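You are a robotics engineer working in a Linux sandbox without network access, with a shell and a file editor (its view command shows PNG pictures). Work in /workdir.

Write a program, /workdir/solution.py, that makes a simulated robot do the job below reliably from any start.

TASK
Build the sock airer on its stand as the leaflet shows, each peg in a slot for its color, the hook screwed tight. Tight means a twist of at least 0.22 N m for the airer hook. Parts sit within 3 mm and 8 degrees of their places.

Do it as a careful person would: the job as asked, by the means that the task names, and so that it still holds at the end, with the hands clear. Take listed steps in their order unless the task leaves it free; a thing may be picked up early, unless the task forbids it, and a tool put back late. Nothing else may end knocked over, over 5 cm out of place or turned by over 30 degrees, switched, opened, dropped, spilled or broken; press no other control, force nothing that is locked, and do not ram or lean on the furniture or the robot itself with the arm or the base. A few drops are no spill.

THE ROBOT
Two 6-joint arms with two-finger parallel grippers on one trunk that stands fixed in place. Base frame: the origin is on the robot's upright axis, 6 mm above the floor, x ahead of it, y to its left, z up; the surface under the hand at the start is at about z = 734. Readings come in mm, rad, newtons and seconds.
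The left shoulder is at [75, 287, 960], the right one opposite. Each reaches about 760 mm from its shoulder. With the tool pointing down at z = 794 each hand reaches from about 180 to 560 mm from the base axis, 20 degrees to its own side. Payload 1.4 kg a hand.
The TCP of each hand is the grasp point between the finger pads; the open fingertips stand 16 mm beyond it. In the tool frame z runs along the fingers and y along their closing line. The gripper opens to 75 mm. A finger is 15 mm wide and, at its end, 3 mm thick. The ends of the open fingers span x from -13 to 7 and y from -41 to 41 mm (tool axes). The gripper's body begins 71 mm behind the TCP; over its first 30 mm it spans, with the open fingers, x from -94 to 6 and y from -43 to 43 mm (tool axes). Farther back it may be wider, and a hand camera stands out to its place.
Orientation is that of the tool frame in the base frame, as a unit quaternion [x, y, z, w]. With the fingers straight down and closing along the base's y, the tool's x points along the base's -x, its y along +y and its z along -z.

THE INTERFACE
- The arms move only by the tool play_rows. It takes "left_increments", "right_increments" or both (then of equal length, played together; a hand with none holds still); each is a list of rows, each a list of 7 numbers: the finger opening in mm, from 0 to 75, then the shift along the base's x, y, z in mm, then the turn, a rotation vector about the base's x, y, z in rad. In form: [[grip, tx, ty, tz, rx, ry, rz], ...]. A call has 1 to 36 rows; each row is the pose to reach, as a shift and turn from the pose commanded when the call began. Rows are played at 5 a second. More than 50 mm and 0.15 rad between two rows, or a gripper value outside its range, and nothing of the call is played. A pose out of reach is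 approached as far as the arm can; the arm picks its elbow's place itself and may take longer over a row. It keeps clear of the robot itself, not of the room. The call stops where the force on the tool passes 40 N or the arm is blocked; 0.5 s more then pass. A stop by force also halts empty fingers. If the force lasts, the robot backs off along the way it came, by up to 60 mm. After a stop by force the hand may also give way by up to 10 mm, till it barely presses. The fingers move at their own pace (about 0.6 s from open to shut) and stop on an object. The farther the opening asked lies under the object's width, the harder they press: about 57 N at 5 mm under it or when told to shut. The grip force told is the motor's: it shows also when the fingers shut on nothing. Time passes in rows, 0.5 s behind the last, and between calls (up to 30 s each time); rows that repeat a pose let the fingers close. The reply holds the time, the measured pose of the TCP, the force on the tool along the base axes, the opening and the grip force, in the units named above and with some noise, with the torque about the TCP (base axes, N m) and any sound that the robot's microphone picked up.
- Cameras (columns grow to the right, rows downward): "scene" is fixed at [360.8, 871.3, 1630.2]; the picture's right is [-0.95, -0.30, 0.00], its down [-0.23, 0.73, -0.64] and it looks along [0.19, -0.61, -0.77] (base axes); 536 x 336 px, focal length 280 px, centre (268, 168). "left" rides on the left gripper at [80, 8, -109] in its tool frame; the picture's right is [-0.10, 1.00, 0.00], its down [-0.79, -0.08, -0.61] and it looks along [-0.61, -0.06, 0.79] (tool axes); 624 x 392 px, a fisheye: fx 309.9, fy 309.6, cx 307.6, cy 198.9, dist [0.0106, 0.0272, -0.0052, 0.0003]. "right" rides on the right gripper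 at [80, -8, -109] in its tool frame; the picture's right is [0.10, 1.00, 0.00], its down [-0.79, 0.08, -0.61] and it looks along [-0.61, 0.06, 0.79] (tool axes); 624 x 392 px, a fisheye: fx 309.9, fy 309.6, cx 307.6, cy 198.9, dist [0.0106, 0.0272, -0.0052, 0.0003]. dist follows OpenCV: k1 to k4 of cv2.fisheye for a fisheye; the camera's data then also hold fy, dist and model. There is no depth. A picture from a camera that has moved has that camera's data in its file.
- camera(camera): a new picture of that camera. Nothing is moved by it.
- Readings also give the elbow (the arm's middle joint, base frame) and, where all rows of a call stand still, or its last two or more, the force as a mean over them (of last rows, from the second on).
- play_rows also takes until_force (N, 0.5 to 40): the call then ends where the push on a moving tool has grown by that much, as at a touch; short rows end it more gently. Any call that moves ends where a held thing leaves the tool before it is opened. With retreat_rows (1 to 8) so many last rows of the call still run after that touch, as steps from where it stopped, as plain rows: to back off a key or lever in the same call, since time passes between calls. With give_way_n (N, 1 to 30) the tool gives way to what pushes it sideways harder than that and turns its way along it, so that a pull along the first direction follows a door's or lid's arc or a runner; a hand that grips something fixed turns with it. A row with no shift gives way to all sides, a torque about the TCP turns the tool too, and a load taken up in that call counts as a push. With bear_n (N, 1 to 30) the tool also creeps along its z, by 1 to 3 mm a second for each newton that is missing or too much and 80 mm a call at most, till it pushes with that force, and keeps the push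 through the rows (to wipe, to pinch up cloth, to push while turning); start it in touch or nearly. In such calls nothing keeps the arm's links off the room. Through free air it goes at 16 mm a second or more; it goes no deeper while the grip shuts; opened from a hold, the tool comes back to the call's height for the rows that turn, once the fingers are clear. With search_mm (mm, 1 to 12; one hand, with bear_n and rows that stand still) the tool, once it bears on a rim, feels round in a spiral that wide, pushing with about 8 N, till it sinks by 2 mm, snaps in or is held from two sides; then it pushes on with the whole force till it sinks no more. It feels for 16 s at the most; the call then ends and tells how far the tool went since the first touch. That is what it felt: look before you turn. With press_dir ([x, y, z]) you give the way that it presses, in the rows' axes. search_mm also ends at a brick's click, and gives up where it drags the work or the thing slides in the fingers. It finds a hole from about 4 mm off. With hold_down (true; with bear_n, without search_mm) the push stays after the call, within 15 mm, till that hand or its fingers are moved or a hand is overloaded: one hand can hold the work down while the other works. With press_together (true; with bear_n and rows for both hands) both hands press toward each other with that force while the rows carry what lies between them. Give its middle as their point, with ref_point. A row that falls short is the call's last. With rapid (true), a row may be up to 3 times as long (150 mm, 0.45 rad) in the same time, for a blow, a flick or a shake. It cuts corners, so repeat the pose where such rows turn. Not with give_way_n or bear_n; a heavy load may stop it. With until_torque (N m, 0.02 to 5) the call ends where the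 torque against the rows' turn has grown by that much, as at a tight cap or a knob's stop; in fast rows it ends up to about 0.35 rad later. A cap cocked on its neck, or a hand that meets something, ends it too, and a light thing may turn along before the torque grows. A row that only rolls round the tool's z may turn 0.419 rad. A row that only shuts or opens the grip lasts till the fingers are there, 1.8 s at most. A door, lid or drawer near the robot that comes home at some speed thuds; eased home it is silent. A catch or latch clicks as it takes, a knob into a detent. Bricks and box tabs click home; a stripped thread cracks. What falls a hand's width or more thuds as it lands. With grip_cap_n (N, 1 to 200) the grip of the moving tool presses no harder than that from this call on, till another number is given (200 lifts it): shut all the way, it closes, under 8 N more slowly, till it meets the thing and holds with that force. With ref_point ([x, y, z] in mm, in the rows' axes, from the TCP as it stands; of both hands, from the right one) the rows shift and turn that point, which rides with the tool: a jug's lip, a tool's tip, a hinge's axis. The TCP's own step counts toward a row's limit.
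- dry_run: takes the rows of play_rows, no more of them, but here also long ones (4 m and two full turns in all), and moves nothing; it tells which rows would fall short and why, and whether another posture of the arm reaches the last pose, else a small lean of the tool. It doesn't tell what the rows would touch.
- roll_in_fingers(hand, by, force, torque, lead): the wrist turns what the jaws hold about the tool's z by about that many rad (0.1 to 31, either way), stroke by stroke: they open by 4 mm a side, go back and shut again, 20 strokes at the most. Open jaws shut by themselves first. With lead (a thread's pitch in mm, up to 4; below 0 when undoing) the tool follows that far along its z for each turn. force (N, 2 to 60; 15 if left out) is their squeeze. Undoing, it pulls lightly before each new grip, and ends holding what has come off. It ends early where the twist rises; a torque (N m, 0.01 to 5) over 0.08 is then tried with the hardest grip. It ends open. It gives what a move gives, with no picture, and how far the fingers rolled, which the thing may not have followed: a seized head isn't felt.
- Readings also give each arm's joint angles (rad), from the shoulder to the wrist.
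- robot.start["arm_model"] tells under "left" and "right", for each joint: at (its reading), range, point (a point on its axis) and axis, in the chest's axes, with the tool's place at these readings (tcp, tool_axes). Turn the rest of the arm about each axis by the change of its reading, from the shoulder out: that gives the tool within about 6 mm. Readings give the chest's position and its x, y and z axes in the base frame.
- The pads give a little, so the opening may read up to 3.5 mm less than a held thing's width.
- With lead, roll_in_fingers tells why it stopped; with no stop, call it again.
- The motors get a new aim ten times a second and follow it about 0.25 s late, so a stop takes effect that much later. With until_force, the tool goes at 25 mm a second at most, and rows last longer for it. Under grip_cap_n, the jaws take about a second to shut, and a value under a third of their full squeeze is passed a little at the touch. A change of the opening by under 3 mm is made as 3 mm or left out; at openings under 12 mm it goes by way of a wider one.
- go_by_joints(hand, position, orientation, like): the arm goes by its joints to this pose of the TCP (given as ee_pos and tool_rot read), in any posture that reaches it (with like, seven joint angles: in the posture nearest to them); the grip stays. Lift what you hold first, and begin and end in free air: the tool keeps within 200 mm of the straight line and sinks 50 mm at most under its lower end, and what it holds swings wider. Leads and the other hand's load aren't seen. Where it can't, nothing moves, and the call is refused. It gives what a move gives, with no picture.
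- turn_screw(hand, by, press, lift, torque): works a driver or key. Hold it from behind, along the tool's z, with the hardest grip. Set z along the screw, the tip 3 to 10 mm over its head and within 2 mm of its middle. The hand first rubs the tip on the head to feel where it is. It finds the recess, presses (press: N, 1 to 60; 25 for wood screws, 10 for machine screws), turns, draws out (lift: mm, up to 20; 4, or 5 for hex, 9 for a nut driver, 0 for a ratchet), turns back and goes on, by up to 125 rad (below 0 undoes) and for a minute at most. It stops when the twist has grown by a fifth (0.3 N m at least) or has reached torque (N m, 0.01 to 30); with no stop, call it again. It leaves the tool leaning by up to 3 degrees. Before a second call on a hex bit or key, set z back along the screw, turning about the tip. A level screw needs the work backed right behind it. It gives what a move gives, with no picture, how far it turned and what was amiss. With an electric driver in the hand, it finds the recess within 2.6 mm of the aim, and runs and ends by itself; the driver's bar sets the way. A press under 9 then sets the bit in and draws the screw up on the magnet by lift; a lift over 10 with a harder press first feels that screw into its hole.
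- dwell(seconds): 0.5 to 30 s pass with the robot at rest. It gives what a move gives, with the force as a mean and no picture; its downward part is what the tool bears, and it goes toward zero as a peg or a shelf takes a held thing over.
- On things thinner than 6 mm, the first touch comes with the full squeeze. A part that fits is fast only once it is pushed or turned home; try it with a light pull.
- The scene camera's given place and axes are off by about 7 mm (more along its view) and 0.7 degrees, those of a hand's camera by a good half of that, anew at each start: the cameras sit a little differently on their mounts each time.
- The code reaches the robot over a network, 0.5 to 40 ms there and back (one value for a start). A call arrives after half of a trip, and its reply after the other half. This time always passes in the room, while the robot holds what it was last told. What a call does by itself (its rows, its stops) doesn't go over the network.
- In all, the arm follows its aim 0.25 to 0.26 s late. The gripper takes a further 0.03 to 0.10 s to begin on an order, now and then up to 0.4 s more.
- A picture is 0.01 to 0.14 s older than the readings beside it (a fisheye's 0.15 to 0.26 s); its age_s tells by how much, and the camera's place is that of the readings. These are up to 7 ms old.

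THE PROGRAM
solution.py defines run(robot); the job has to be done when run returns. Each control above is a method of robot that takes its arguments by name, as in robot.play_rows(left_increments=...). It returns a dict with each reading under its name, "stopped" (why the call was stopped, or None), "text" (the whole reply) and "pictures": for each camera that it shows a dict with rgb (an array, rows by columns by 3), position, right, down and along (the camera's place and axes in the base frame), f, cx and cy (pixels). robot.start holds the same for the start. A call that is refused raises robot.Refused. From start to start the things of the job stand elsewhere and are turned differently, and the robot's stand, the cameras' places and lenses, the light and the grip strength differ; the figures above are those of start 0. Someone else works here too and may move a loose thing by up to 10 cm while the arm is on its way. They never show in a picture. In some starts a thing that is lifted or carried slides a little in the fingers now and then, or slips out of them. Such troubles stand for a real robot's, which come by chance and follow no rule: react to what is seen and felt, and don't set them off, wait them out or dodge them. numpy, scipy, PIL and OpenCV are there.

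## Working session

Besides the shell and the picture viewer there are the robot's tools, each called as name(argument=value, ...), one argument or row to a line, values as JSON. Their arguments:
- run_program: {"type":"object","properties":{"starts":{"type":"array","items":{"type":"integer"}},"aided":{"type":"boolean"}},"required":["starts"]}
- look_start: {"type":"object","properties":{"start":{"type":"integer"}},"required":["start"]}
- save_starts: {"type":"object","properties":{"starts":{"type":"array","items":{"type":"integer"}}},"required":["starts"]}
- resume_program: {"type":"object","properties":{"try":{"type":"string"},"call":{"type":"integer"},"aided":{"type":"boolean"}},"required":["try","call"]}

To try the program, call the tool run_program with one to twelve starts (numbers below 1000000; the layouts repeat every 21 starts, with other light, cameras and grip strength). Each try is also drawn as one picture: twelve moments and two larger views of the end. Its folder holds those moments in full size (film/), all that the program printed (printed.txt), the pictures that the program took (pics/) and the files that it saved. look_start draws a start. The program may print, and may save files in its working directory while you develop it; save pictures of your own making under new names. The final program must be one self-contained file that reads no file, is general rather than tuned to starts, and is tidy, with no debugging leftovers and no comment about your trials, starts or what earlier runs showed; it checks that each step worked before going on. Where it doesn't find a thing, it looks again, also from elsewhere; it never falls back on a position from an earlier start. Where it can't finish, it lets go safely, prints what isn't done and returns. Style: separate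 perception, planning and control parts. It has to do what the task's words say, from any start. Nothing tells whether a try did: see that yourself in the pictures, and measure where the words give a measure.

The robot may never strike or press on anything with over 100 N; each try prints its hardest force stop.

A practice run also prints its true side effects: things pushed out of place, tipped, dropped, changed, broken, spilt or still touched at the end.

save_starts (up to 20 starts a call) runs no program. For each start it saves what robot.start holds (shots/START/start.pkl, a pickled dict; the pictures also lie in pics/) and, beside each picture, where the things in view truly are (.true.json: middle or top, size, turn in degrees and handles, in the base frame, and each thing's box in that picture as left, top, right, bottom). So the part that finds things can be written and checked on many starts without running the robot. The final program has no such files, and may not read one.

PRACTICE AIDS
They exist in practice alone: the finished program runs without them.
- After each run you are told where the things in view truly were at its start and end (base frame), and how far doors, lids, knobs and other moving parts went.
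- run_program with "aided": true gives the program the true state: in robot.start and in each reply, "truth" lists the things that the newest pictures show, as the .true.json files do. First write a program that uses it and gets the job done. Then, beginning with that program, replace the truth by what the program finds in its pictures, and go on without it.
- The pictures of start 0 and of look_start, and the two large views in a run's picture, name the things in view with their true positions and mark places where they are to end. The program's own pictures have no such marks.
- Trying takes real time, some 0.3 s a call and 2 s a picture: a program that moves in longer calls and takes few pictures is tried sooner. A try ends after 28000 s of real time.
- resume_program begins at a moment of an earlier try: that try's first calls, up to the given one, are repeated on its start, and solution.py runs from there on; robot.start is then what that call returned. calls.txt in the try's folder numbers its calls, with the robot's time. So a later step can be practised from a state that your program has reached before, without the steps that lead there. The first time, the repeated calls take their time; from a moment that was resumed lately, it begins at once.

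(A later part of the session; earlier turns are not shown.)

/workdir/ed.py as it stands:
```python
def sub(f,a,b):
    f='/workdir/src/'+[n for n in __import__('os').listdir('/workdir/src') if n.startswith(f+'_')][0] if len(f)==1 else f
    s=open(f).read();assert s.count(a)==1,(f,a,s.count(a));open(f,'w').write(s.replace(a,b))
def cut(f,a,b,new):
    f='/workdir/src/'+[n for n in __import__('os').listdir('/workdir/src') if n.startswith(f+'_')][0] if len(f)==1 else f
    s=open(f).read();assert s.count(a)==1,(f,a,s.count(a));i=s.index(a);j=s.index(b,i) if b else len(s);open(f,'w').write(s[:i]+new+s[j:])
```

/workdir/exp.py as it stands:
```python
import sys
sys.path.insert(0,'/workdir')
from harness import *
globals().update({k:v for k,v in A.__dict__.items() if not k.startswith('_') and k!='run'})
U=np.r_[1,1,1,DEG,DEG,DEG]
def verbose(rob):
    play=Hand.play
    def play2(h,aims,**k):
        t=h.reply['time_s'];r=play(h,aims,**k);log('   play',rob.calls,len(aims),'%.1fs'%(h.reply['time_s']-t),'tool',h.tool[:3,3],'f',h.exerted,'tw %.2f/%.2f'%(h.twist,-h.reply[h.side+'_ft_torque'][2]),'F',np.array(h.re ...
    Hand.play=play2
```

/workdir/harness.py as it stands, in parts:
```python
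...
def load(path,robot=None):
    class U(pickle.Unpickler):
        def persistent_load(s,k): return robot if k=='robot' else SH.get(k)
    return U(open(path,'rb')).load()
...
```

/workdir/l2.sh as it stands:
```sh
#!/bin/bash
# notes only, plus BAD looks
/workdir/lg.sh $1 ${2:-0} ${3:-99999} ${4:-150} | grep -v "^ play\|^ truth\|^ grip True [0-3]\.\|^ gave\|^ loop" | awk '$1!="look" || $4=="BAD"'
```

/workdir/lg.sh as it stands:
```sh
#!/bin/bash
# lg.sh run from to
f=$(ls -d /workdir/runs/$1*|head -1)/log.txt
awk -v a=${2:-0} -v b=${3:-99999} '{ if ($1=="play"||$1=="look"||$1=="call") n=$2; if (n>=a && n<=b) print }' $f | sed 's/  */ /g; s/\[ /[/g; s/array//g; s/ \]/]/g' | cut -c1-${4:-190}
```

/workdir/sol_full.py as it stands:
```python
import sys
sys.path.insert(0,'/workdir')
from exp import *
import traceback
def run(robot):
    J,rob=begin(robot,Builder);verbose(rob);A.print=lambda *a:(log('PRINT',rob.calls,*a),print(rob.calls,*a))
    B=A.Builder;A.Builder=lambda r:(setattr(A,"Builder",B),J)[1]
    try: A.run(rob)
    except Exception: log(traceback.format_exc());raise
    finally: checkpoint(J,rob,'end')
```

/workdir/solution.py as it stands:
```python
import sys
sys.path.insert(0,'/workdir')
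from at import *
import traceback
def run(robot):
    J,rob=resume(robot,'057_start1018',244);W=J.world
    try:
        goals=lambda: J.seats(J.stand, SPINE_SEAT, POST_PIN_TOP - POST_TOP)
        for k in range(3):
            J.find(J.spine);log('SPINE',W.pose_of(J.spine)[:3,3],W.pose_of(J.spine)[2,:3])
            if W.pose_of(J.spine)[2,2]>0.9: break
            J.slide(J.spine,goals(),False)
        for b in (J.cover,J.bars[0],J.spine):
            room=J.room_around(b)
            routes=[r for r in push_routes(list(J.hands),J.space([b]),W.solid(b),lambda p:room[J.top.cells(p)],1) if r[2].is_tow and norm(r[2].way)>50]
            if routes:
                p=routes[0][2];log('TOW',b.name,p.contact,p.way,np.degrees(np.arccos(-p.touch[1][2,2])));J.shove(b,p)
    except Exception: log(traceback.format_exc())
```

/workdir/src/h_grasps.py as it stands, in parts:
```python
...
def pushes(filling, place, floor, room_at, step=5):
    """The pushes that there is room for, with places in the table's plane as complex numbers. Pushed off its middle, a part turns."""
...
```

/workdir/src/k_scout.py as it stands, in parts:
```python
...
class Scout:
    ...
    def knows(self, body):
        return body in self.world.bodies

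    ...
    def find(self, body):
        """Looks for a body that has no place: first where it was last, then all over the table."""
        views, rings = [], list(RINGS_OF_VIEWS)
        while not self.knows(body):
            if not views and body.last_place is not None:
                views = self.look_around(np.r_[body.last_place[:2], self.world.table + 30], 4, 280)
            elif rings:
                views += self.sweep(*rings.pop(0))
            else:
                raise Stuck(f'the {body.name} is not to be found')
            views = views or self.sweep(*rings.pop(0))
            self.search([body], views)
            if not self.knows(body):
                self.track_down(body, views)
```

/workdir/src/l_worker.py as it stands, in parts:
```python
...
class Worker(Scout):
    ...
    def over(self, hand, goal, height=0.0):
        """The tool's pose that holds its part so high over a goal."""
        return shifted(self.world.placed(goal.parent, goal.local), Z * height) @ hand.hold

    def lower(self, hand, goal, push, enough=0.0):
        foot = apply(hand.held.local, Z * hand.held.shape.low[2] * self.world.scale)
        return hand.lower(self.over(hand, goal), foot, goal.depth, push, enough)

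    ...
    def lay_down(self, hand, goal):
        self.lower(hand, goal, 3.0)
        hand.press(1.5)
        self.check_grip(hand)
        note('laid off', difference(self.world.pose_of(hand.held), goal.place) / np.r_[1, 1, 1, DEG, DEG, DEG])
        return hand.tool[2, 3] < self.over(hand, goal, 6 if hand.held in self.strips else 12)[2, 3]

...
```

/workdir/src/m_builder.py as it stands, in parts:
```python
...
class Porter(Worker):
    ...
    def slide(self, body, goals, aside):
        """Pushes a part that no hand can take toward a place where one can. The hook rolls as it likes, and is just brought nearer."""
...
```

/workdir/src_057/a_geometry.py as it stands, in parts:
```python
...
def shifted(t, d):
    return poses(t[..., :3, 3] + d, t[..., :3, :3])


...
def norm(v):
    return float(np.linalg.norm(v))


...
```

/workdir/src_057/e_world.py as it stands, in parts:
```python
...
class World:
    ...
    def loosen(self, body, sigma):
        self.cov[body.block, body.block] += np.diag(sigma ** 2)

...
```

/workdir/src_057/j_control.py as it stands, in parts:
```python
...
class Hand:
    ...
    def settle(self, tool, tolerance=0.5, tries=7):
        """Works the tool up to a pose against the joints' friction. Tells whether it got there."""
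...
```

View /workdir/v/m.png

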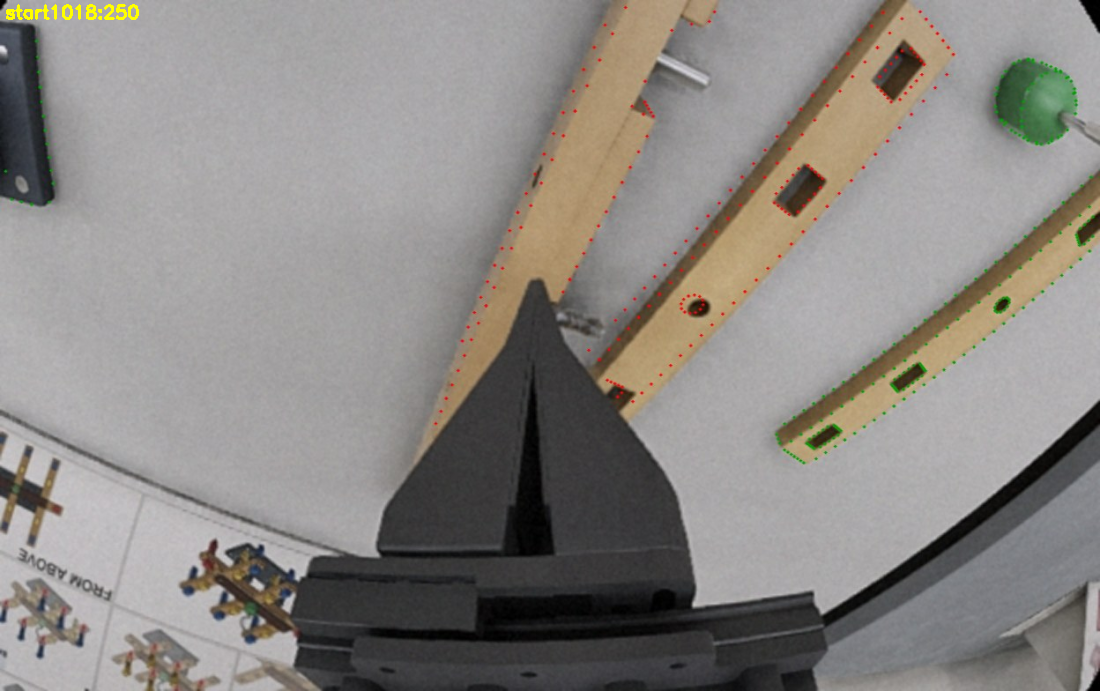

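```bash
cd /workdir && python3 - <<'E'
from ed import *
sub('k','''        views, rings = [], list(RINGS_OF_VIEWS)
        while not self.knows(body):
''','''        views, rings = [], list(RINGS_OF_VIEWS)
        for other in () if self.knows(body) else filter(self.knows, self.strips):
            if not other.parent:
                self.world.loosen(other, ON_TABLE)  # the body may have knocked it
        while not self.knows(body):
''')
sub('/workdir/solution.py','''        for k in range(3):
''','''        for b in J.bars: W.loosen(b,ON_TABLE)
        for k in range(3):
''')
sub('/workdir/solution.py','''            J.slide(J.spine,goals(),False)
''','''            try: J.slide(J.spine,goals(),False)
            except Trouble as t: log('TROUBLE',t)
''')
E
grep -n "def loosen" -A8 src/e_world.py
```

```text
82:    def loosen(self, body, sigma):
83-        self.cov[body.block, body.block] += np.diag(sigma ** 2)
84-
85-    def lose(self, body):
86-        if body in self.bodies:
87-            body.last_place = self.pose_of(body)[:3, 3]
88-            self.bodies.remove(body)
89-
90-    def local_pose(self, body):
```

resume_program(
  try="057_start1018",
  call=244,
)

```text
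start 1018: the program ran to its end; ended at 703 s after 80 calls; force stops 0; side effects: none; picture: runs/059_start1018/film.png
truly, at the start (base frame, mm): airer spine middle [458.0, 428.0, 761.0], turned 176.0 degrees; cross bar middle [506.0, 522.0, 744.0], turned -16.0 degrees; cross bar middle [418.0, 381.0, 744.0], turned 176.0 degrees; cross bar middle [459.0, 666.0, 744.0], turned -22.0 degrees; cover strip middle [625.0, -210.0, 743.0], turned 84.0 degrees; red hanging peg middle [452.0, -170.0, 779.0], turned -93.0 degrees; red hanging peg middle [361.0, -114.0, 779.0], turned -93.0 degrees; yellow hanging peg middle [317.0, -60.0, 779.0], turned -93.0 degrees; yellow hanging peg middle [311.0, -162.0, 779.0], turned -93.0 degrees; yellow hanging peg middle [355.0, -215.0, 779.0], turned -93.0 degrees; yellow hanging peg middle [411.0, -66.0, 779.0], turned -93.0 degrees; yellow hanging peg middle [405.0, -168.0, 779.0], turned -93.0 degrees; yellow hanging peg middle [449.0, -221.0, 779.0], turned -93.0 degrees; blue hanging peg middle [314.0, -111.0, 779.0], turned -93.0 degrees; blue hanging peg middle [308.0, -213.0, 779.0], turned -93.0 degrees; blue hanging peg middle [364.0, -63.0, 779.0], turned -93.0 degrees
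truly, at the end (base frame, mm): airer spine middle [490.0, 433.0, 761.0], turned -146.0 degrees; cross bar middle [442.0, 538.0, 744.0], turned -5.0 degrees; cross bar middle [538.0, -212.0, 744.0], turned 84.0 degrees; cross bar middle [459.0, 666.0, 744.0], turned -22.0 degrees; cover strip middle [592.0, -308.0, 743.0], turned 76.0 degrees; red hanging peg middle [452.0, -170.0, 779.0], turned -93.0 degrees; red hanging peg middle [361.0, -114.0, 779.0], turned -93.0 degrees; yellow hanging peg middle [317.0, -60.0, 779.0], turned -93.0 degrees; yellow hanging peg middle [311.0, -162.0, 779.0], turned -93.0 degrees; yellow hanging peg middle [355.0, -215.0, 779.0], turned -93.0 degrees; yellow hanging peg middle [411.0, -66.0, 779.0], turned -93.0 degrees; yellow hanging peg middle [405.0, -168.0, 779.0], turned -93.0 degrees; yellow hanging peg middle [449.0, -221.0, 779.0], turned -93.0 degrees; blue hanging peg middle [314.0, -111.0, 779.0], turned -93.0 degrees; blue hanging peg middle [308.0, -213.0, 779.0], turned -93.0 degrees; blue hanging peg middle [364.0, -63.0, 779.0], turned -93.0 degrees
```

```bash
cd /workdir; ./lg.sh 059_start1018 0 9999 130 | sed 's/tw [^ ]* F \[[^]]*\]//' | tail -90
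```

```text
SPINE [523.9 451.7 752.3] [-0. -1. 0.]
route spine 1.4 [('left', '16', 'w26', ([-3.4, 0. , 18.6]), ([486.2, 182. , 809.4]), 0.0)]
push [496.7 461.6 765.5] [-4.1 -34.8 0.] True left
realigned [-0. -0.1 -0. 0. 0. 0.1]
 play 246 18 4.2s tool [179.5 562.5 1031.4] f [-0.3 -0.1 -0.6]  gap 0.0 
realigned [0. 0. -0. 0.2 -0.2 -0.1]
 play 248 2 0.9s tool [178.7 -534.6 1022.7] f [-0. 0. 1.8]  gap 74.7 
 play 249 17 5.8s tool [495.9 462. 805.9] f [-0. 0.1 -0.8]  gap 0.0 
 look 250 l BAD 0.91 spine:53/0.55/4/1.00 d3.4
 play 251 1 1.4s tool [495.7 461.4 800.5] f [0. 0.2 -1.6]  gap 0.0 
 play 252 1 0.8s tool [494. 460.3 790.8] f [-0.2 0. -0.3]  gap 0.0 
 play 253 1 0.7s tool [493.2 459.1 785.4] f [0.1 0.2 -0.5]  gap 0.0 
 play 254 1 0.8s tool [493.3 459. 782.8] f [0.3 0.3 -0.8]  gap 0.0 
 play 255 1 0.8s tool [495.8 459.8 782.3] f [0.2 0.3 -1.5]  gap 0.0 
 play 256 1 0.7s tool [495.9 459.9 782.] f [0.3 0.4 -2.4]  gap 0.0 
 play 257 1 0.8s tool [495.5 459.7 781.] f [0.3 0.5 -3.1]  gap 0.0 
 play 258 1 0.7s tool [495.6 459.6 781.] f [0.3 0.5 -3.1]  gap 0.0 
 play 259 5 1.6s tool [486. 426.9 769.8] f [0.6 -0.2 1.]  gap 0.0 
 play 260 4 1.3s tool [486.1 427.4 802.] f [0.1 -0.1 1.9]  gap 0.0 
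 play 261 13 3.4s tool [495. 453.9 868.8] f [0.2 -0.1 0.6]  gap 75.1 
 look 262 l 0.86 
 play 263 24 6.5s tool [517.3 387.3 866.1] f [0.1 -0. 0.]  gap 75.1 
 look 264 l 0.97 
 play 265 10 2.8s tool [371.6 410.9 903.6] f [0.2 -0. 0.1]  gap 75.1 
 look 266 l 0.97 
again [-0.8 6.3 0. -0. -0. 178.1]
SPINE [521.4 444.1 739.1] [-0. -0. 1.]
TOW cover strip [571.1 -284.7 748.5] [-0. -120. 0.] 15.999999999999995
 play 267 11 3.9s tool [178.9 561.1 1030.] f [-0.5 -0.1 1.3]  gap 75.1 
 play 268 22 35.3s tool [567.2 -285.5 790.1] f [0. -0.1 -0.6]  gap 0.0 
 look 269 r 0.97 cover:182/0.95/44/0.86 d2.5
 play 270 1 0.9s tool [565.9 -285. 782.5] f [0.1 -0. -0.4]  gap 0.0 
 play 271 1 0.8s tool [565.9 -285.1 774.4] f [0.6 -0.1 -0.9]  gap 0.0 
 play 272 1 0.7s tool [568.8 -285.1 772.6] f [0.8 0. -2.]  gap 0.0 
 play 273 1 0.8s tool [569.1 -285. 769.2] f [0.6 -0. -2.]  gap 0.0 
 play 274 1 0.7s tool [567.3 -284.3 765.6] f [0.3 0. -1.4]  gap 0.0 
 play 275 1 0.8s tool [567.3 -284.1 765.3] f [0.7 0.1 -2.3]  gap 0.0 
 play 276 1 0.7s tool [567.4 -284.3 765.4] f [1. 0.1 -3.2]  gap 0.0 
 play 277 1 0.8s tool [567.4 -284.3 765.4] f [1. 0.1 -3.2]  gap 0.0 
 play 278 18 4.1s tool [566.3 -398.6 764.7] f [-0.3 -0.9 -3.1]  gap 0.0 
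 play 279 6 1.9s tool [564.1 -399.6 796.2] f [-0.1 -0.1 1.2]  gap 0.0 
 play 280 18 4.4s tool [575.3 -333.5 863.8] f [0.1 0.3 1.3]  gap 75.1 
 look 281 r 0.67 
 play 282 29 7.1s tool [561. -266.5 861.6] f [0.2 0.1 -0.9]  gap 75.1 
 look 283 r 0.94 
 play 284 18 4.4s tool [473.7 -299.8 868.4] f [-0.4 0.5 1.8]  gap 75.1 
 look 285 r 0.94 
again [11.3 5.5 -0. -0. 0. -7.3]
TOW cross bar [616.2 503.3 750.4] [-60.6 35. 0.] 34.00000000000001
 play 286 17 5.3s tool [177.4 -534.7 1023.1] f [0.2 0.3 2.3]  gap 75.1 
 play 287 20 43.0s tool [606. 501.5 789.9] f [0.6 0.1 -0.7]  gap 0.0 
 look 288 l 0.92 cross:96/0.98/30/0.93 d1.1
 play 289 1 1.0s tool [609.3 502.5 786.] f [-0.1 -0.2 -0.3]  gap 0.0 
 play 290 1 0.7s tool [607.4 502.2 775.8] f [0.1 -0.3 -0.2]  gap 0.0 
 play 291 1 0.7s tool [608.2 501.4 772.2] f [0.8 0.1 -1.]  gap 0.0 
 play 292 1 0.8s tool [608.6 500.6 770.3] f [1.3 0.3 -1.7]  gap 0.0 
 play 293 1 0.8s tool [608.2 500.3 767.2] f [0.9 0.1 -1.1]  gap 0.0 
 play 294 1 0.7s tool [609.3 500.7 767.2] f [1.1 0.2 -1.6]  gap 0.0 
 play 295 1 0.8s tool [608.9 500.5 764.6] f [0.5 -0. -1.]  gap 0.0 
 play 296 1 0.7s tool [611. 501. 761.9] f [0.6 0. -1.6]  gap 0.0 
 play 297 12 3.0s tool [549.6 531. 760.] f [-0.6 0.3 -2.]  gap 0.0 
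 play 298 5 1.5s tool [542.1 528.9 788.9] f [-0.5 -0.3 1.3]  gap 0.0 
 play 299 13 3.4s tool [437.3 561.3 876.4] f [-0.4 0.2 -0.1]  gap 74.7 
 look 300 l 0.90 
 play 301 24 5.9s tool [410.7 494.6 858.2] f [0.5 0.3 -0.7]  gap 74.7 
 look 302 l 0.95 
 play 303 14 3.6s tool [331.5 555.9 869.8] f [0.1 0. -0.2]  gap 74.7 
 look 304 l 0.93 
again [-1.5 -4.4 -0.1 0.1 -0.1 -0.8]
TOW spine [384.2 465.1 752.4] [-0. -120. 0.] 1.9999999999999472
 play 305 7 3.9s tool [385.5 467. 792.3] f [-0.2 -0.2 -0.9]  gap 0.0 
 look 306 l BAD 0.83 spine:126/0.51/49/0.90 d1.1
 play 307 1 1.5s tool [384.7 466.1 785.6] f [-0.1 -0.1 -1.2]  gap 0.0 
 play 308 1 0.7s tool [384.3 466. 778.2] f [-0.1 -0.1 -1.2]  gap 0.0 
 play 309 1 0.8s tool [384.9 465.3 772.7] f [-0.1 0. -1.4]  gap 0.0 
 play 310 1 0.7s tool [385.1 465.5 770.5] f [-0.2 -0. -1.4]  gap 0.0 
 play 311 1 0.8s tool [385.3 465.4 768.5] f [-0.3 0.1 -1.5]  gap 0.0 
 play 312 1 0.7s tool [385.3 464.8 768.2] f [-0.3 0.1 -2.7]  gap 0.0 
 play 313 1 0.7s tool [385.5 464.8 768.1] f [-0.5 0.2 -3.7]  gap 0.0 
 play 314 1 0.8s tool [385.4 464.7 768.1] f [-0.4 0.2 -3.8]  gap 0.0 
 play 315 18 4.2s tool [387.6 349.7 768.1] f [-0.2 -1.1 -4.]  gap 0.0 
 play 316 5 1.5s tool [390.7 349.7 801.5] f [0.1 -0.2 1.4]  gap 0.0 
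 play 317 21 5.1s tool [511.1 368.9 873.6] f [-0.1 -0.4 0.6]  gap 75.1 
 look 318 l 0.74 
 play 319 15 4.2s tool [429.4 473.5 870.2] f [-0.1 0.1 1.]  gap 75.1 
 look 320 l 0.93 
 play 321 16 4.2s tool [178.9 561.5 1027.9] f [-0.2 0. 1.4]  gap 75.1 
 play 323 48 68.9s tool [431.5 256. 889.] f [-1.4 -0.9 0.9]  gap 75.1 
 look 324 r 0.93 
again [-16.6 32.7 -0. -0.1 -0. -170.7]
```

```bash
cd /workdir && grep -n "PRINT" runs/057_start1022/log.txt | cut -c1-110 | grep -v "stopped in" | head -30; grep -n "PRINT" runs/057_start1019/log.txt | cut -c1-110 | head -8
```

```text
51:PRINT 66 Done: looking round
333:PRINT 307 Done: clearing the site
376:PRINT 339 Done: the spine on the stand
509:PRINT 448 Done: the cross bars
614:PRINT 532 Done: the cover strip
783:PRINT 680 Trying again: the hook does not go into its place
1257:PRINT 1091 Done: the hook screwed tight
1608:PRINT 1381 Done: the yellow pegs
1963:PRINT 1673 Done: the blue pegs
2087:PRINT 1768 Done: the red pegs
2116:PRINT 1783 Done: every peg seen in its slot
2187:PRINT 1844 Done: the cross bars set square
51:PRINT 66 Done: looking round
65:PRINT 79 Trying again: stopped in row 3 (left hand): the held thing left the tool; the commanded pose is no
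72:PRINT 84 Trying again: the hook is not where it was
108:PRINT 117 Trying again: stopped in row 3 (right hand): the force on the tool passed its limit at 43 N (the
177:PRINT 164 Done: clearing the site
217:PRINT 195 Done: the spine on the stand
272:PRINT 239 Trying again: the cross bar is not where it was
359:PRINT 311 Done: the cross bars
```

```bash
cd /workdir && ./l2.sh 057_start1022 532 1091 150 | grep -v "^realigned\|twist" | cut -c1-140 | head -70; ./lg.sh 057_start1022 560 585 150 | sed 's/ F \[[^]]*\]//' | head -40
```

```text
seat [-0.3 0. -0. -0.1 -0.1 0.4]
PRINT 532 Done: the cover strip
route hook 6.9 [('left', '57', 'w30', ([-3.1, -12.5, 16.5]), ([575. , 82.2, 868.]), 1.5)]
 look 546 l BAD 0.78 spine:55/0.49/19/0.89 d0.6
 look 548 l BAD 0.66 spine:55/0.40/10/0.30 d1.5 cover:136/0.52/18/0.39 d1.5
rubbed [4.2 0.4 4.]
turned [3.2 -3.8 2.1]
 look 577 l BAD 0.81 spine:31/0.42/9/0.67 d0.8
 look 579 l BAD 0.74 spine:62/0.47/16/0.75 d1.6
 look 581 l BAD 0.70 spine:55/0.42/8/0.50 d1.9
rubbed [3.2 0.4 4.1]
turned [4.9 -4.4 3.]
 look 612 l BAD 0.80 spine:29/0.41/8/0.62 d0.8
 look 614 l BAD 0.75 spine:50/0.46/13/0.85 d0.2
 look 616 l BAD 0.69 spine:55/0.40/8/0.38 d0.8
rubbed [3.8 1.4 3.4]
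turned [6.8 -5.5 2.3]
 look 647 l BAD 0.83 spine:28/0.54/9/1.00 d1.2
 look 649 l BAD 0.73 spine:62/0.48/15/0.73 d0.5
 look 651 l BAD 0.70 spine:55/0.44/8/0.62 d0.7
rubbed [4.8 0.3 3.9]
turned [5.1 -6.2 2.5]
PRINT 680 Trying again: the hook does not go into its place
route hook 5.5 [('left', '56', 'w28', ([-3. , -11.9, 15.7]), ([574.9, 82.9, 867.3]), 2.1)]
rubbed [4.5 0.7 3.6]
turned [7.9 -5.1 3.8]
 grip False 0.0 px [-0.4 -0.2 -0.6 0.3 0.4 -0.7] 0.67
rubbed [4.8 0.7 2.8]
turned [7.8 -4.5 3.2]
 grip False 0.0 px [-0.2 0.5 -1.3 0.3 0.2 -0.4] 0.56
 grip False 0.0 px [-0.2 0.5 -1.3 0.3 0.2 -0.4] 0.46
rubbed [5.2 -0.8 3.2]
turned [5.8 -6. 3.4]
rubbed [1. 2.3 2.4]
 call 804 play_rows stopped in row 3 (left hand): the torque grew by the amount asked; the commanded pose is now the measured one stopped in
turned [-0.6 2. 2.2]
seat [0. -0. 1.1 0.2 -0.2 -0.]
strokes left 48.0000000000516 [270. 402.]
strokes left 48.0000000000516 [270. 402.]
 call 1053 play_rows stopped in row 24 (left hand): the torque grew by the amount asked; the commanded pose is now the measured one stopped 
 call 1064 play_rows stopped in row 6 (left hand): the torque grew by the amount asked; the commanded pose is now the measured one stopped i
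PRINT 1091 Done: the hook screwed tight
route peg 6.2 [('left', '60', 'w16', ([-16.1, 0. , 16.4]), ([635.2, 81.2, 883.6]), 3.1333333333333333)]
 play 560 1 1.1s tool [565.5 76.4 886.] f [-0.3 -0.4 -2.] tw -0.02/0.02 gap 28.4 
 play 561 1 1.0s tool [565.5 76.5 885.7] f [-0.5 -0.5 -2.2] tw 0.01/-0.01 gap 28.4 
 play 562 1 1.1s tool [565.6 76.4 885.7] f [-0.5 -0.4 -2.5] tw -0.01/0.01 gap 28.4 
 play 563 1 1.0s tool [565.8 76.4 885.5] f [-0.3 -0.4 -3.] tw 0.01/-0.01 gap 28.4 
 play 564 1 1.0s tool [565.5 76.5 885.2] f [-0.1 -0.5 -3.2] tw -0.01/0.01 gap 28.4 
 play 565 1 1.0s tool [565.6 76.6 885.3] f [-0.1 -0.5 -3.3] tw 0.03/-0.03 gap 28.4 
 play 566 2 1.2s tool [566.8 77.9 885.8] f [0.1 -0.5 -1.6] tw 0.02/-0.02 gap 28.4 
 play 567 8 2.5s tool [569. 77. 886.9] f [0.3 -0.2 -2.3] tw 0.01/-0.01 gap 28.4 
rubbed [4.2 0.4 4.]
 play 569 44 11.7s tool [573.5 90.5 885.1] f [0.3 -0.2 -2.9] tw 0.07/-0.07 gap 28.2 {'until_torque': 0.2} 
 play 570 1 1.0s tool [574. 90.1 885.8] f [0.5 -0.3 -1.3] tw 0.01/-0.01 gap 28.2 
turned [3.2 -3.8 2.1]
 play 571 2 1.2s tool [581.9 94.9 886.3] f [1.3 -0.3 -1.1] tw 0.04/-0.04 gap 28.2 
 play 572 1 1.1s tool [583.9 94.7 886.8] f [0.5 -0.4 -0.1] tw 0.00/-0.00 gap 28.2 
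 play 573 23 5.4s tool [569.7 78.5 911.2] f [-1.2 -0.4 0.7] tw -0.01/0.01 gap 28.2 
 play 574 3 1.5s tool [541. 118.9 913.9] f [-0.9 -0.3 0.3] tw 0.02/-0.02 gap 28.2 
 look 575 l 0.75 spine:74/0.61/19/0.79 d0.7
 grip True 0.5 px [-1. -0.1 0.5 0.2 -0.8 -0.2] 0.56
 play 576 6 2.7s tool [594. 36. 919.7] f [-0.4 -0.4 0.9] tw 0.01/-0.01 gap 28.2 
 look 577 l BAD 0.81 spine:31/0.42/9/0.67 d0.8
 grip True 0.5 px [-1.2 -0.1 0.7 0.3 -1.1 -0.7] 0.58
 play 578 4 3.2s tool [566.4 75.8 904.2] f [-0.7 -0.3 0.7] tw -0.02/0.02 gap 28.2 
 look 579 l BAD 0.74 spine:62/0.47/16/0.75 d1.6
 grip True 0.5 px [-0.8 -0.2 0.3 0.2 -0.6 -0.3] 0.63
 play 580 1 2.4s tool [565.9 77.5 894.5] f [-0.1 -0.2 0.2] tw 0.02/-0.02 gap 28.2 
 look 581 l BAD 0.70 spine:55/0.42/8/0.50 d1.9
 grip True 0.5 px [-1. -0.2 0.4 0.5 -1. -0.7] 0.59
 play 582 1 2.5s tool [566.1 77.5 892.6] f [-0.1 -0.3 -0.1] tw 0.00/-0.00 gap 28.2 
 play 583 1 1.2s tool [565.5 77.6 890.2] f [-0.3 -0.2 0.4] tw -0.01/0.01 gap 28.2 
 play 584 1 1.1s tool [565. 76.9 889.9] f [-0.4 -0.2 0.5] tw -0.02/0.02 gap 28.2 
 play 585 1 1.0s tool [565.4 76.7 890.1] f [-0.4 -0.3 0.6] tw -0.01/0.01 gap 28.2 
```

```bash
cd /workdir && for d in runs/05[2-7]*; do [ -f $d/log.txt ] && echo "$(basename $d) $(grep -A400 'Done: the cover' $d/log.txt | grep -m1 'route hook' | cut -c11-32) $(grep '^rubbed\|^turned' $d/log.txt | head -4 | sed 's/  */ /g; s/rubbed/R/; s/turned/T/' | tr '\n' ' ')"; done | cut -c1-170; ./lg.sh 057_start1022 549 559 150 | sed 's/ F \[[^]]*\]//' | head -12
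```

```text
052_start10  R [ 2.3 1.3 -0.1] T [-1. -1.7 -2.3] 
052_start84  R [-1.2 -1.8 3.3] T [-1. 1.6 1.3] 
052_start97  R [1.4 2.2 1.3] T [ 3.5 -0.5 0.7] 
053_start10  R [2.8 1.2 2.9] T [-0.2 -1. 0.3] 
053_start100  R [2.2 1.8 2.9] T [0.2 0.8 3. ] R [-2.9 0.7 -0.4] T [-3.5 2.9 0.2] 
053_start84  R [2.1 0.2 5.4] T [0.9 0.1 3.8] 
053_start97  R [ 2.1 0.2 -0.7] T [ 0.2 -1.6 -0.3] 
054_start103  3.6 [('left', '28', ' R [ 2.1 -0.2 -1.2] T [ 0.7 -0.4 -1.4] 
054_start121  6.0 [('right', '48',  R [2.4 1.6 4. ] T [ 2. -3.1 3.2] R [1.8 2.1 1.3] T [ 4.8 -4.7 2. ] 
054_start43  1.4 [('left', '12', ' R [2.7 0.2 8.3] T [-0. -2.2 3.2] 
054_start46  5.8 [('left', '55', ' R [1.7 1.9 1.3] T [ 1.7 7.1 -1.4] 
056_start1003  5.9 [('right', '48',  R [1.6 1.8 0.8] T [1.8 0.2 0.7] 
056_start1005  1.0 [('left', '8', 'w R [1.9 1. 0.1] T [-1.1 -0.6 -1.9] 
056_start1006  3.5 [('left', '28', ' R [ 1.9 -0.4 -0.5] T [ 0.4 -1.1 -2.6] 
056_start1007  3.7 [('right', '32',  R [ 1.2 0.5 -0.3] T [ 2.5 -1.5 -0.3] 
056_start1008  6.1 [('left', '57', ' R [ 1.6 -0.7 2.1] T [-1.6 -0.2 -1.8] 
056_start1021  5.4 [('right', '44',  R [-1.1 0.5 -1.6] T [ 0.8 -1.5 -1.9] 
057_start1009  1.3 [('left', '12', ' R [2. 0.6 2.6] T [-0.2 0.4 0.8] 
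057_start1010  5.3 [('left', '56', ' R [ 1.3 -0.5 0.2] T [-0. 0.4 -1.5] 
057_start1012  4.9 [('left', '56', ' R [2.3 1.4 0. ] T [ 0.1 -1.6 -1.2] 
057_start1013  
057_start1014  0.8 [('left', '8', 'w R [2.3 0.4 1.3] T [-0.8 -1.8 -0.2] 
057_start1015  0.9 [('left', '8', 'w R [1.9 1.1 1.1] T [-0.3 1.2 0.1] 
057_start1016  6.3 [('left', '57', ' R [ 1.2 -0.6 0.1] T [ 1.1 3.3 -1.7] 
057_start1017  6.2 [('right', '54',  R [2.1 2.2 3.6] T [ 0.5 -0.2 2.1] R [ 1.7 -1. 0.9] T [-0.8 -0. -0.9] 
057_start1018  
057_start1019  6.1 [('right', '57',  R [-0.5 -2.2 0.5] T [-1.9 1.6 0.5] 
057_start1020  
057_start1022  6.9 [('left', '57', ' R [4.2 0.4 4. ] T [ 3.2 -3.8 2.1] R [3.2 0.4 4.1] T [ 4.9 -4.4 3. ] 
 play 549 1 2.6s tool [565.4 77.1 888.4] f [-0.3 -0.2 0.3] tw -0.01/0.01 gap 28.4 
 play 550 1 1.0s tool [564.7 77.5 887.] f [-0.3 -0.4 0.7] tw -0.01/0.01 gap 28.4 
 play 551 1 1.1s tool [564.8 77.4 886.5] f [-0.2 -0.4 0.7] tw -0.03/0.03 gap 28.4 
 play 552 1 1.0s tool [566.3 76.2 886.5] f [-0.7 -0.4 0.9] tw -0.02/0.02 gap 28.4 
 play 553 1 1.0s tool [565.9 76.3 885.9] f [-1. -0.3 0.8] tw 0.02/-0.02 gap 28.4 
 play 554 1 1.1s tool [566.1 76.5 885.8] f [-1. -0.2 0.1] tw -0.02/0.02 gap 28.4 
 play 555 1 1.0s tool [566.1 76.7 885.9] f [-1.1 -0.4 -0.2] tw -0.01/0.01 gap 28.4 
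 play 556 1 1.0s tool [566. 76.6 885.8] f [-1.3 -0.2 -0.6] tw 0.02/-0.02 gap 28.4 
 play 557 1 1.1s tool [566. 76.6 885.7] f [-1.2 -0.3 -1.] tw 0.03/-0.03 gap 28.4 
 play 558 1 1.1s tool [565.6 76.7 885.7] f [-0.8 -0.4 -1.2] tw -0.02/0.02 gap 28.4 
 play 559 1 1.0s tool [565.5 76.6 885.7] f [-0.5 -0.3 -1.8] tw -0.03/0.03 gap 28.4 
```

```bash
cd /workdir && python3 - <<'E'
from ed import *
sub('l','''        self.lower(hand, goal, 3.0)
        hand.rub(self.over(hand, goal), 1.5, 2.0)
        note('rubbed', (hand.tool - self.over(hand, goal))[:3, 3])
''','''        """Feels for the stud with the knob, every other time in wider circles, and turns it on."""
        self.pushes[hand.held] += 1
        self.lower(hand, goal, 3.0)
        hand.rub(self.over(hand, goal), *((1.5, 2.0) if self.pushes[hand.held] % 2 else (2.5, 5.5)))
        note('rubbed', (hand.tool - self.over(hand, goal))[:3, 3])
        astray = (hand.tool - self.over(hand, goal))[:3, 3] * (1, 1, 0)
        if norm(astray) > 3.2:
            hand.settle(shifted(hand.tool, -astray), 1.5, 4)
''')
E
./lg.sh 057_start1019 72 122 170 | sed 's/ tw [^ ]* F \[[^]]*\]//' | grep -v "^ look [0-9]* . 0" | head -60
```

```text
 play 72 2 1.5s tool [598.1 24.9 767.5] f [-0.1 0.1 0.1] gap 31.3 
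 play 74 1 2.1s tool [598.9 27.1 766.] f [0.1 -0.1 0.1] gap 31.3 
 play 75 1 1.1s tool [598.4 27.1 765.7] f [0.5 -0.5 -0.7] gap 31.3 
 play 76 1 1.1s tool [597.6 27.2 765.5] f [0.7 -0.6 -0.3] gap 31.3 
 play 77 1 1.2s tool [597.5 27.8 765.9] f [0.8 -0.7 -0.3] gap 31.3 
 play 78 1 1.1s tool [598.8 26.8 768.] f [0.7 -0.6 -0.4] gap 31.3 
 call 79 play_rows stopped in row 3 (left hand): the held thing left the tool; the commanded pose is now the measured one stopped in row 3 (left hand): the held thing lef
PRINT 79 Trying again: stopped in row 3 (left hand): the held thing left the tool; the commanded pose is now the measured one
 play 80 3 1.6s tool [606.8 29.6 802.2] f [-1.4 0.4 1.8] gap 11.6 
route hook 12.9 [('right', '136', 'w27', ([-1.4, 5.8, 1.3]), ([495.9, -440.4, 753.1]), 0.57528460562264), ('right', '56', 'w27', ([-3.3, 13.2, 16.6]), ([479.4, 33.7, 848.
realigned [0. 0.1 0. 0. 0. -0.]
 play 82 32 7.3s tool [171.7 543.8 1026.2] f [-0.6 -0.2 1.2] gap 11.6 
 play 83 36 57.5s tool [595.6 8.2 788.] f [0.7 0.3 -0.5] gap 39.1 
 look 84 r BAD 0.73 hook:58/0.00/31/0.00 d2.2
PRINT 84 Trying again: the hook is not where it was
 play 85 4 6.7s tool [595.2 7.8 813.4] f [-1.6 -0.9 2.6] gap 39.1 
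 play 86 20 6.5s tool [553.7 -12.3 906.9] f [-1.4 -0.1 1.] gap 75.1 
 play 89 38 11.3s tool [502.1 28.7 892.] f [0.5 0.1 -0.5] gap 75.1 
 play 91 24 8.6s tool [533.3 -98.7 859.] f [0.2 -0.2 0.8] gap 75.1 
 play 93 26 7.9s tool [174.2 -549.8 1023.] f [-0.5 0. 3.6] gap 75.1 
 play 94 28 55.6s tool [578.6 123.4 877.2] f [-0. -0.4 -0.6] gap 74.8 
route hook 12.0 [('right', '90', 'w19', ([18. , -13.3, 9.7]), ([278.9, -421.7, 752.5]), np.float32(0.76145613)), ('right', '55', 'w27', ([5.9, -12.2, 16.7]), ([479.4, 33.
 play 96 28 24.8s tool [169.9 543.5 1027.8] f [-0.3 -0.1 0.4] gap 74.8 
 play 97 35 39.1s tool [644.1 -30.6 800.7] f [1.6 0.9 -1.1] gap 30.9 
 play 99 2 2.7s tool [640. -32.4 777.7] f [-0.3 0. 1.4] gap 30.9 
 play 100 1 1.0s tool [639.7 -28.6 784.3] f [-0.4 -0.1 1.3] gap 30.9 
 play 101 1 1.0s tool [639. -29. 783.] f [-0.7 -0.2 1.6] gap 30.9 
 play 102 2 1.2s tool [641.9 -27.5 784.7] f [2.2 0.9 -1.9] gap 30.9 
 play 104 2 1.8s tool [637.4 -26.4 766.5] f [1.1 0.5 -1.] gap 30.9 
 play 105 1 1.0s tool [641.5 -31.9 767.4] f [0.4 0.2 -0.1] gap 30.9 
 play 106 1 1.1s tool [641.9 -32.8 767.3] f [-0.1 0. 0.4] gap 30.9 
 play 107 1 1.0s tool [641.7 -32.9 767.3] f [-0.3 0. 0.8] gap 30.9 
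 play 108 1 1.1s tool [641. -29.9 768.2] f [-0.5 -0.2 1.] gap 30.9 
 play 109 3 1.7s tool [641.2 -31.1 768.] f [-0.4 -0.2 1.] gap 20.7 
 play 110 4 1.6s tool [644.9 -28.6 794.7] f [-0.6 -0.3 1.7] gap 20.7 
 grip True 1.9 px [0.3 0.6 -1. 0.2 0.5 -0.1] 0.85
 play 112 33 8.8s tool [273.1 -436.5 789.4] f [-0.5 0.1 1.6] gap 20.4 
 grip False 0.0 px [0.3 0.6 -1. 0.2 0.5 -0.] 0.50
 play 114 2 5.9s tool [271.4 -433.7 774.9] f [-1.7 -0.1 3.6] gap 20.4 
 play 115 1 1.1s tool [270.9 -433. 770.] f [-2. -0.7 5.2] gap 20.4 
 play 116 1 1.0s tool [273.3 -435.7 768.2] f [-2.3 -0.5 5.3] gap 20.4 
 call 117 play_rows stopped in row 3 (right hand): the force on the tool passed its limit at 43 N (the readings are from after the stop); the commanded pose is now the me
PRINT 117 Trying again: stopped in row 3 (right hand): the force on the tool passed its limit at 43 N (the readings are from after the stop); the commanded pose is now th
 play 118 4 1.7s tool [270.7 -425.6 798.9] f [0.3 -1.3 0.6] gap 20.7 
route hook 10.2 [('right', '90', 'w21', ([16.2, -10.9, 10.4]), ([278.9, -421.7, 752.5]), np.float32(0.09019604)), ('right', '55', 'w27', ([5.9, -12.2, 16.7]), ([479.4, 33
realigned [0.1 0.1 -0. -0. 0. -0.2]
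 play 120 3 1.5s tool [272. -438.1 790.7] f [2.5 1. -5.2] gap 20.7 
 grip False 0.0 px [0.3 0.6 -1. 0.2 0.5 -0.] 0.55
 play 122 2 4.1s tool [271.5 -434.8 776.6] f [1.5 0.5 -2.8] gap 20.7 
```

```bash
cd /workdir && ls runs | grep -E "start(3|24|45)$"; python3 - <<'E'
import json,glob
for k in (3,24,45):
    for f in glob.glob(f'/workdir/shots/{k}/pics/*scene*.true.json')[:1]:
        d=json.load(open(f));T=d['things'] if isinstance(d,dict) else d
        for t in T:
            if 'peg' not in t['name'] or 'rack' in t['name']: print(k,{a:b for a,b in t.items() if a not in('box','handles')})
E
grep -n "SLAB" src/*.py | head -3; grep -il "stand" runs/*/solution.py | head -3; cp sol_full.py solution.py; python3 -c "import harness"
```

```text
008_start3
044_start3
047_start24
048_start45
3 {'name': 'airer spine', 'centre': [178.0, 646.0, 766.0], 'size': [338.0, 28.0, 47.0], 'yaw': -173.0, 'tilt': 0, 'foot_top_z': [742.0, 790.0]}
3 {'name': 'cross bar', 'centre': [42.0, 712.0, 749.0], 'size': [272.0, 28.0, 12.0], 'yaw': 43.0, 'tilt': 0, 'foot_top_z': [743.0, 755.0]}
3 {'name': 'cross bar', 'centre': [-3.0, 787.0, 749.0], 'size': [272.0, 28.0, 12.0], 'yaw': 50.0, 'tilt': 0, 'foot_top_z': [743.0, 755.0]}
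3 {'name': 'cover strip', 'centre': [493.0, 300.0, 748.0], 'size': [229.0, 28.0, 10.0], 'yaw': 125.0, 'tilt': 0, 'foot_top_z': [742.0, 753.0]}
24 {'name': 'airer spine', 'centre': [178.0, 646.0, 766.0], 'size': [338.0, 28.0, 47.0], 'yaw': -173.0, 'tilt': 0, 'foot_top_z': [742.0, 790.0]}
24 {'name': 'cross bar', 'centre': [42.0, 712.0, 749.0], 'size': [272.0, 28.0, 12.0], 'yaw': 43.0, 'tilt': 0, 'foot_top_z': [743.0, 755.0]}
24 {'name': 'cross bar', 'centre': [-3.0, 787.0, 749.0], 'size': [272.0, 28.0, 12.0], 'yaw': 50.0, 'tilt': 0, 'foot_top_z': [743.0, 755.0]}
24 {'name': 'cross bar', 'centre': [-97.0, 899.0, 749.0], 'size': [272.0, 28.0, 12.0], 'yaw': 17.0, 'tilt': 0, 'foot_top_z': [743.0, 755.0]}
24 {'name': 'cover strip', 'centre': [493.0, 300.0, 748.0], 'size': [229.0, 28.0, 10.0], 'yaw': 125.0, 'tilt': 0, 'foot_top_z': [742.0, 753.0]}
45 {'name': 'airer spine', 'centre': [178.0, 646.0, 766.0], 'size': [338.0, 28.0, 47.0], 'yaw': -173.0, 'tilt': 0, 'foot_top_z': [742.0, 790.0]}
45 {'name': 'cross bar', 'centre': [42.0, 712.0, 749.0], 'size': [272.0, 28.0, 12.0], 'yaw': 43.0, 'tilt': 0, 'foot_top_z': [743.0, 755.0]}
45 {'name': 'cross bar', 'centre': [-3.0, 787.0, 749.0], 'size': [272.0, 28.0, 12.0], 'yaw': 50.0, 'tilt': 0, 'foot_top_z': [743.0, 755.0]}
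45 {'name': 'cross bar', 'centre': [-97.0, 899.0, 749.0], 'size': [272.0, 28.0, 12.0], 'yaw': 17.0, 'tilt': 0, 'foot_top_z': [743.0, 755.0]}
45 {'name': 'cover strip', 'centre': [493.0, 300.0, 748.0], 'size': [229.0, 28.0, 10.0], 'yaw': 125.0, 'tilt': 0, 'foot_top_z': [742.0, 753.0]}
src/c_arm.py:26:SLAB = np.array([(0, 0, 827), (151, 421, 25)])
src/c_arm.py:177:        room = np.min([np.linalg.norm(np.maximum(np.abs(points - SLAB[0]) - SLAB[1], 0), axis=-1),
src/m_builder.py:217:        trunk = Space(-np.inf, [], fixtures=[(pose(SLAB[0]), SLAB[1])])
runs/014_start1/solution.py
runs/015_start1/solution.py
runs/019_start1/solution.py
```

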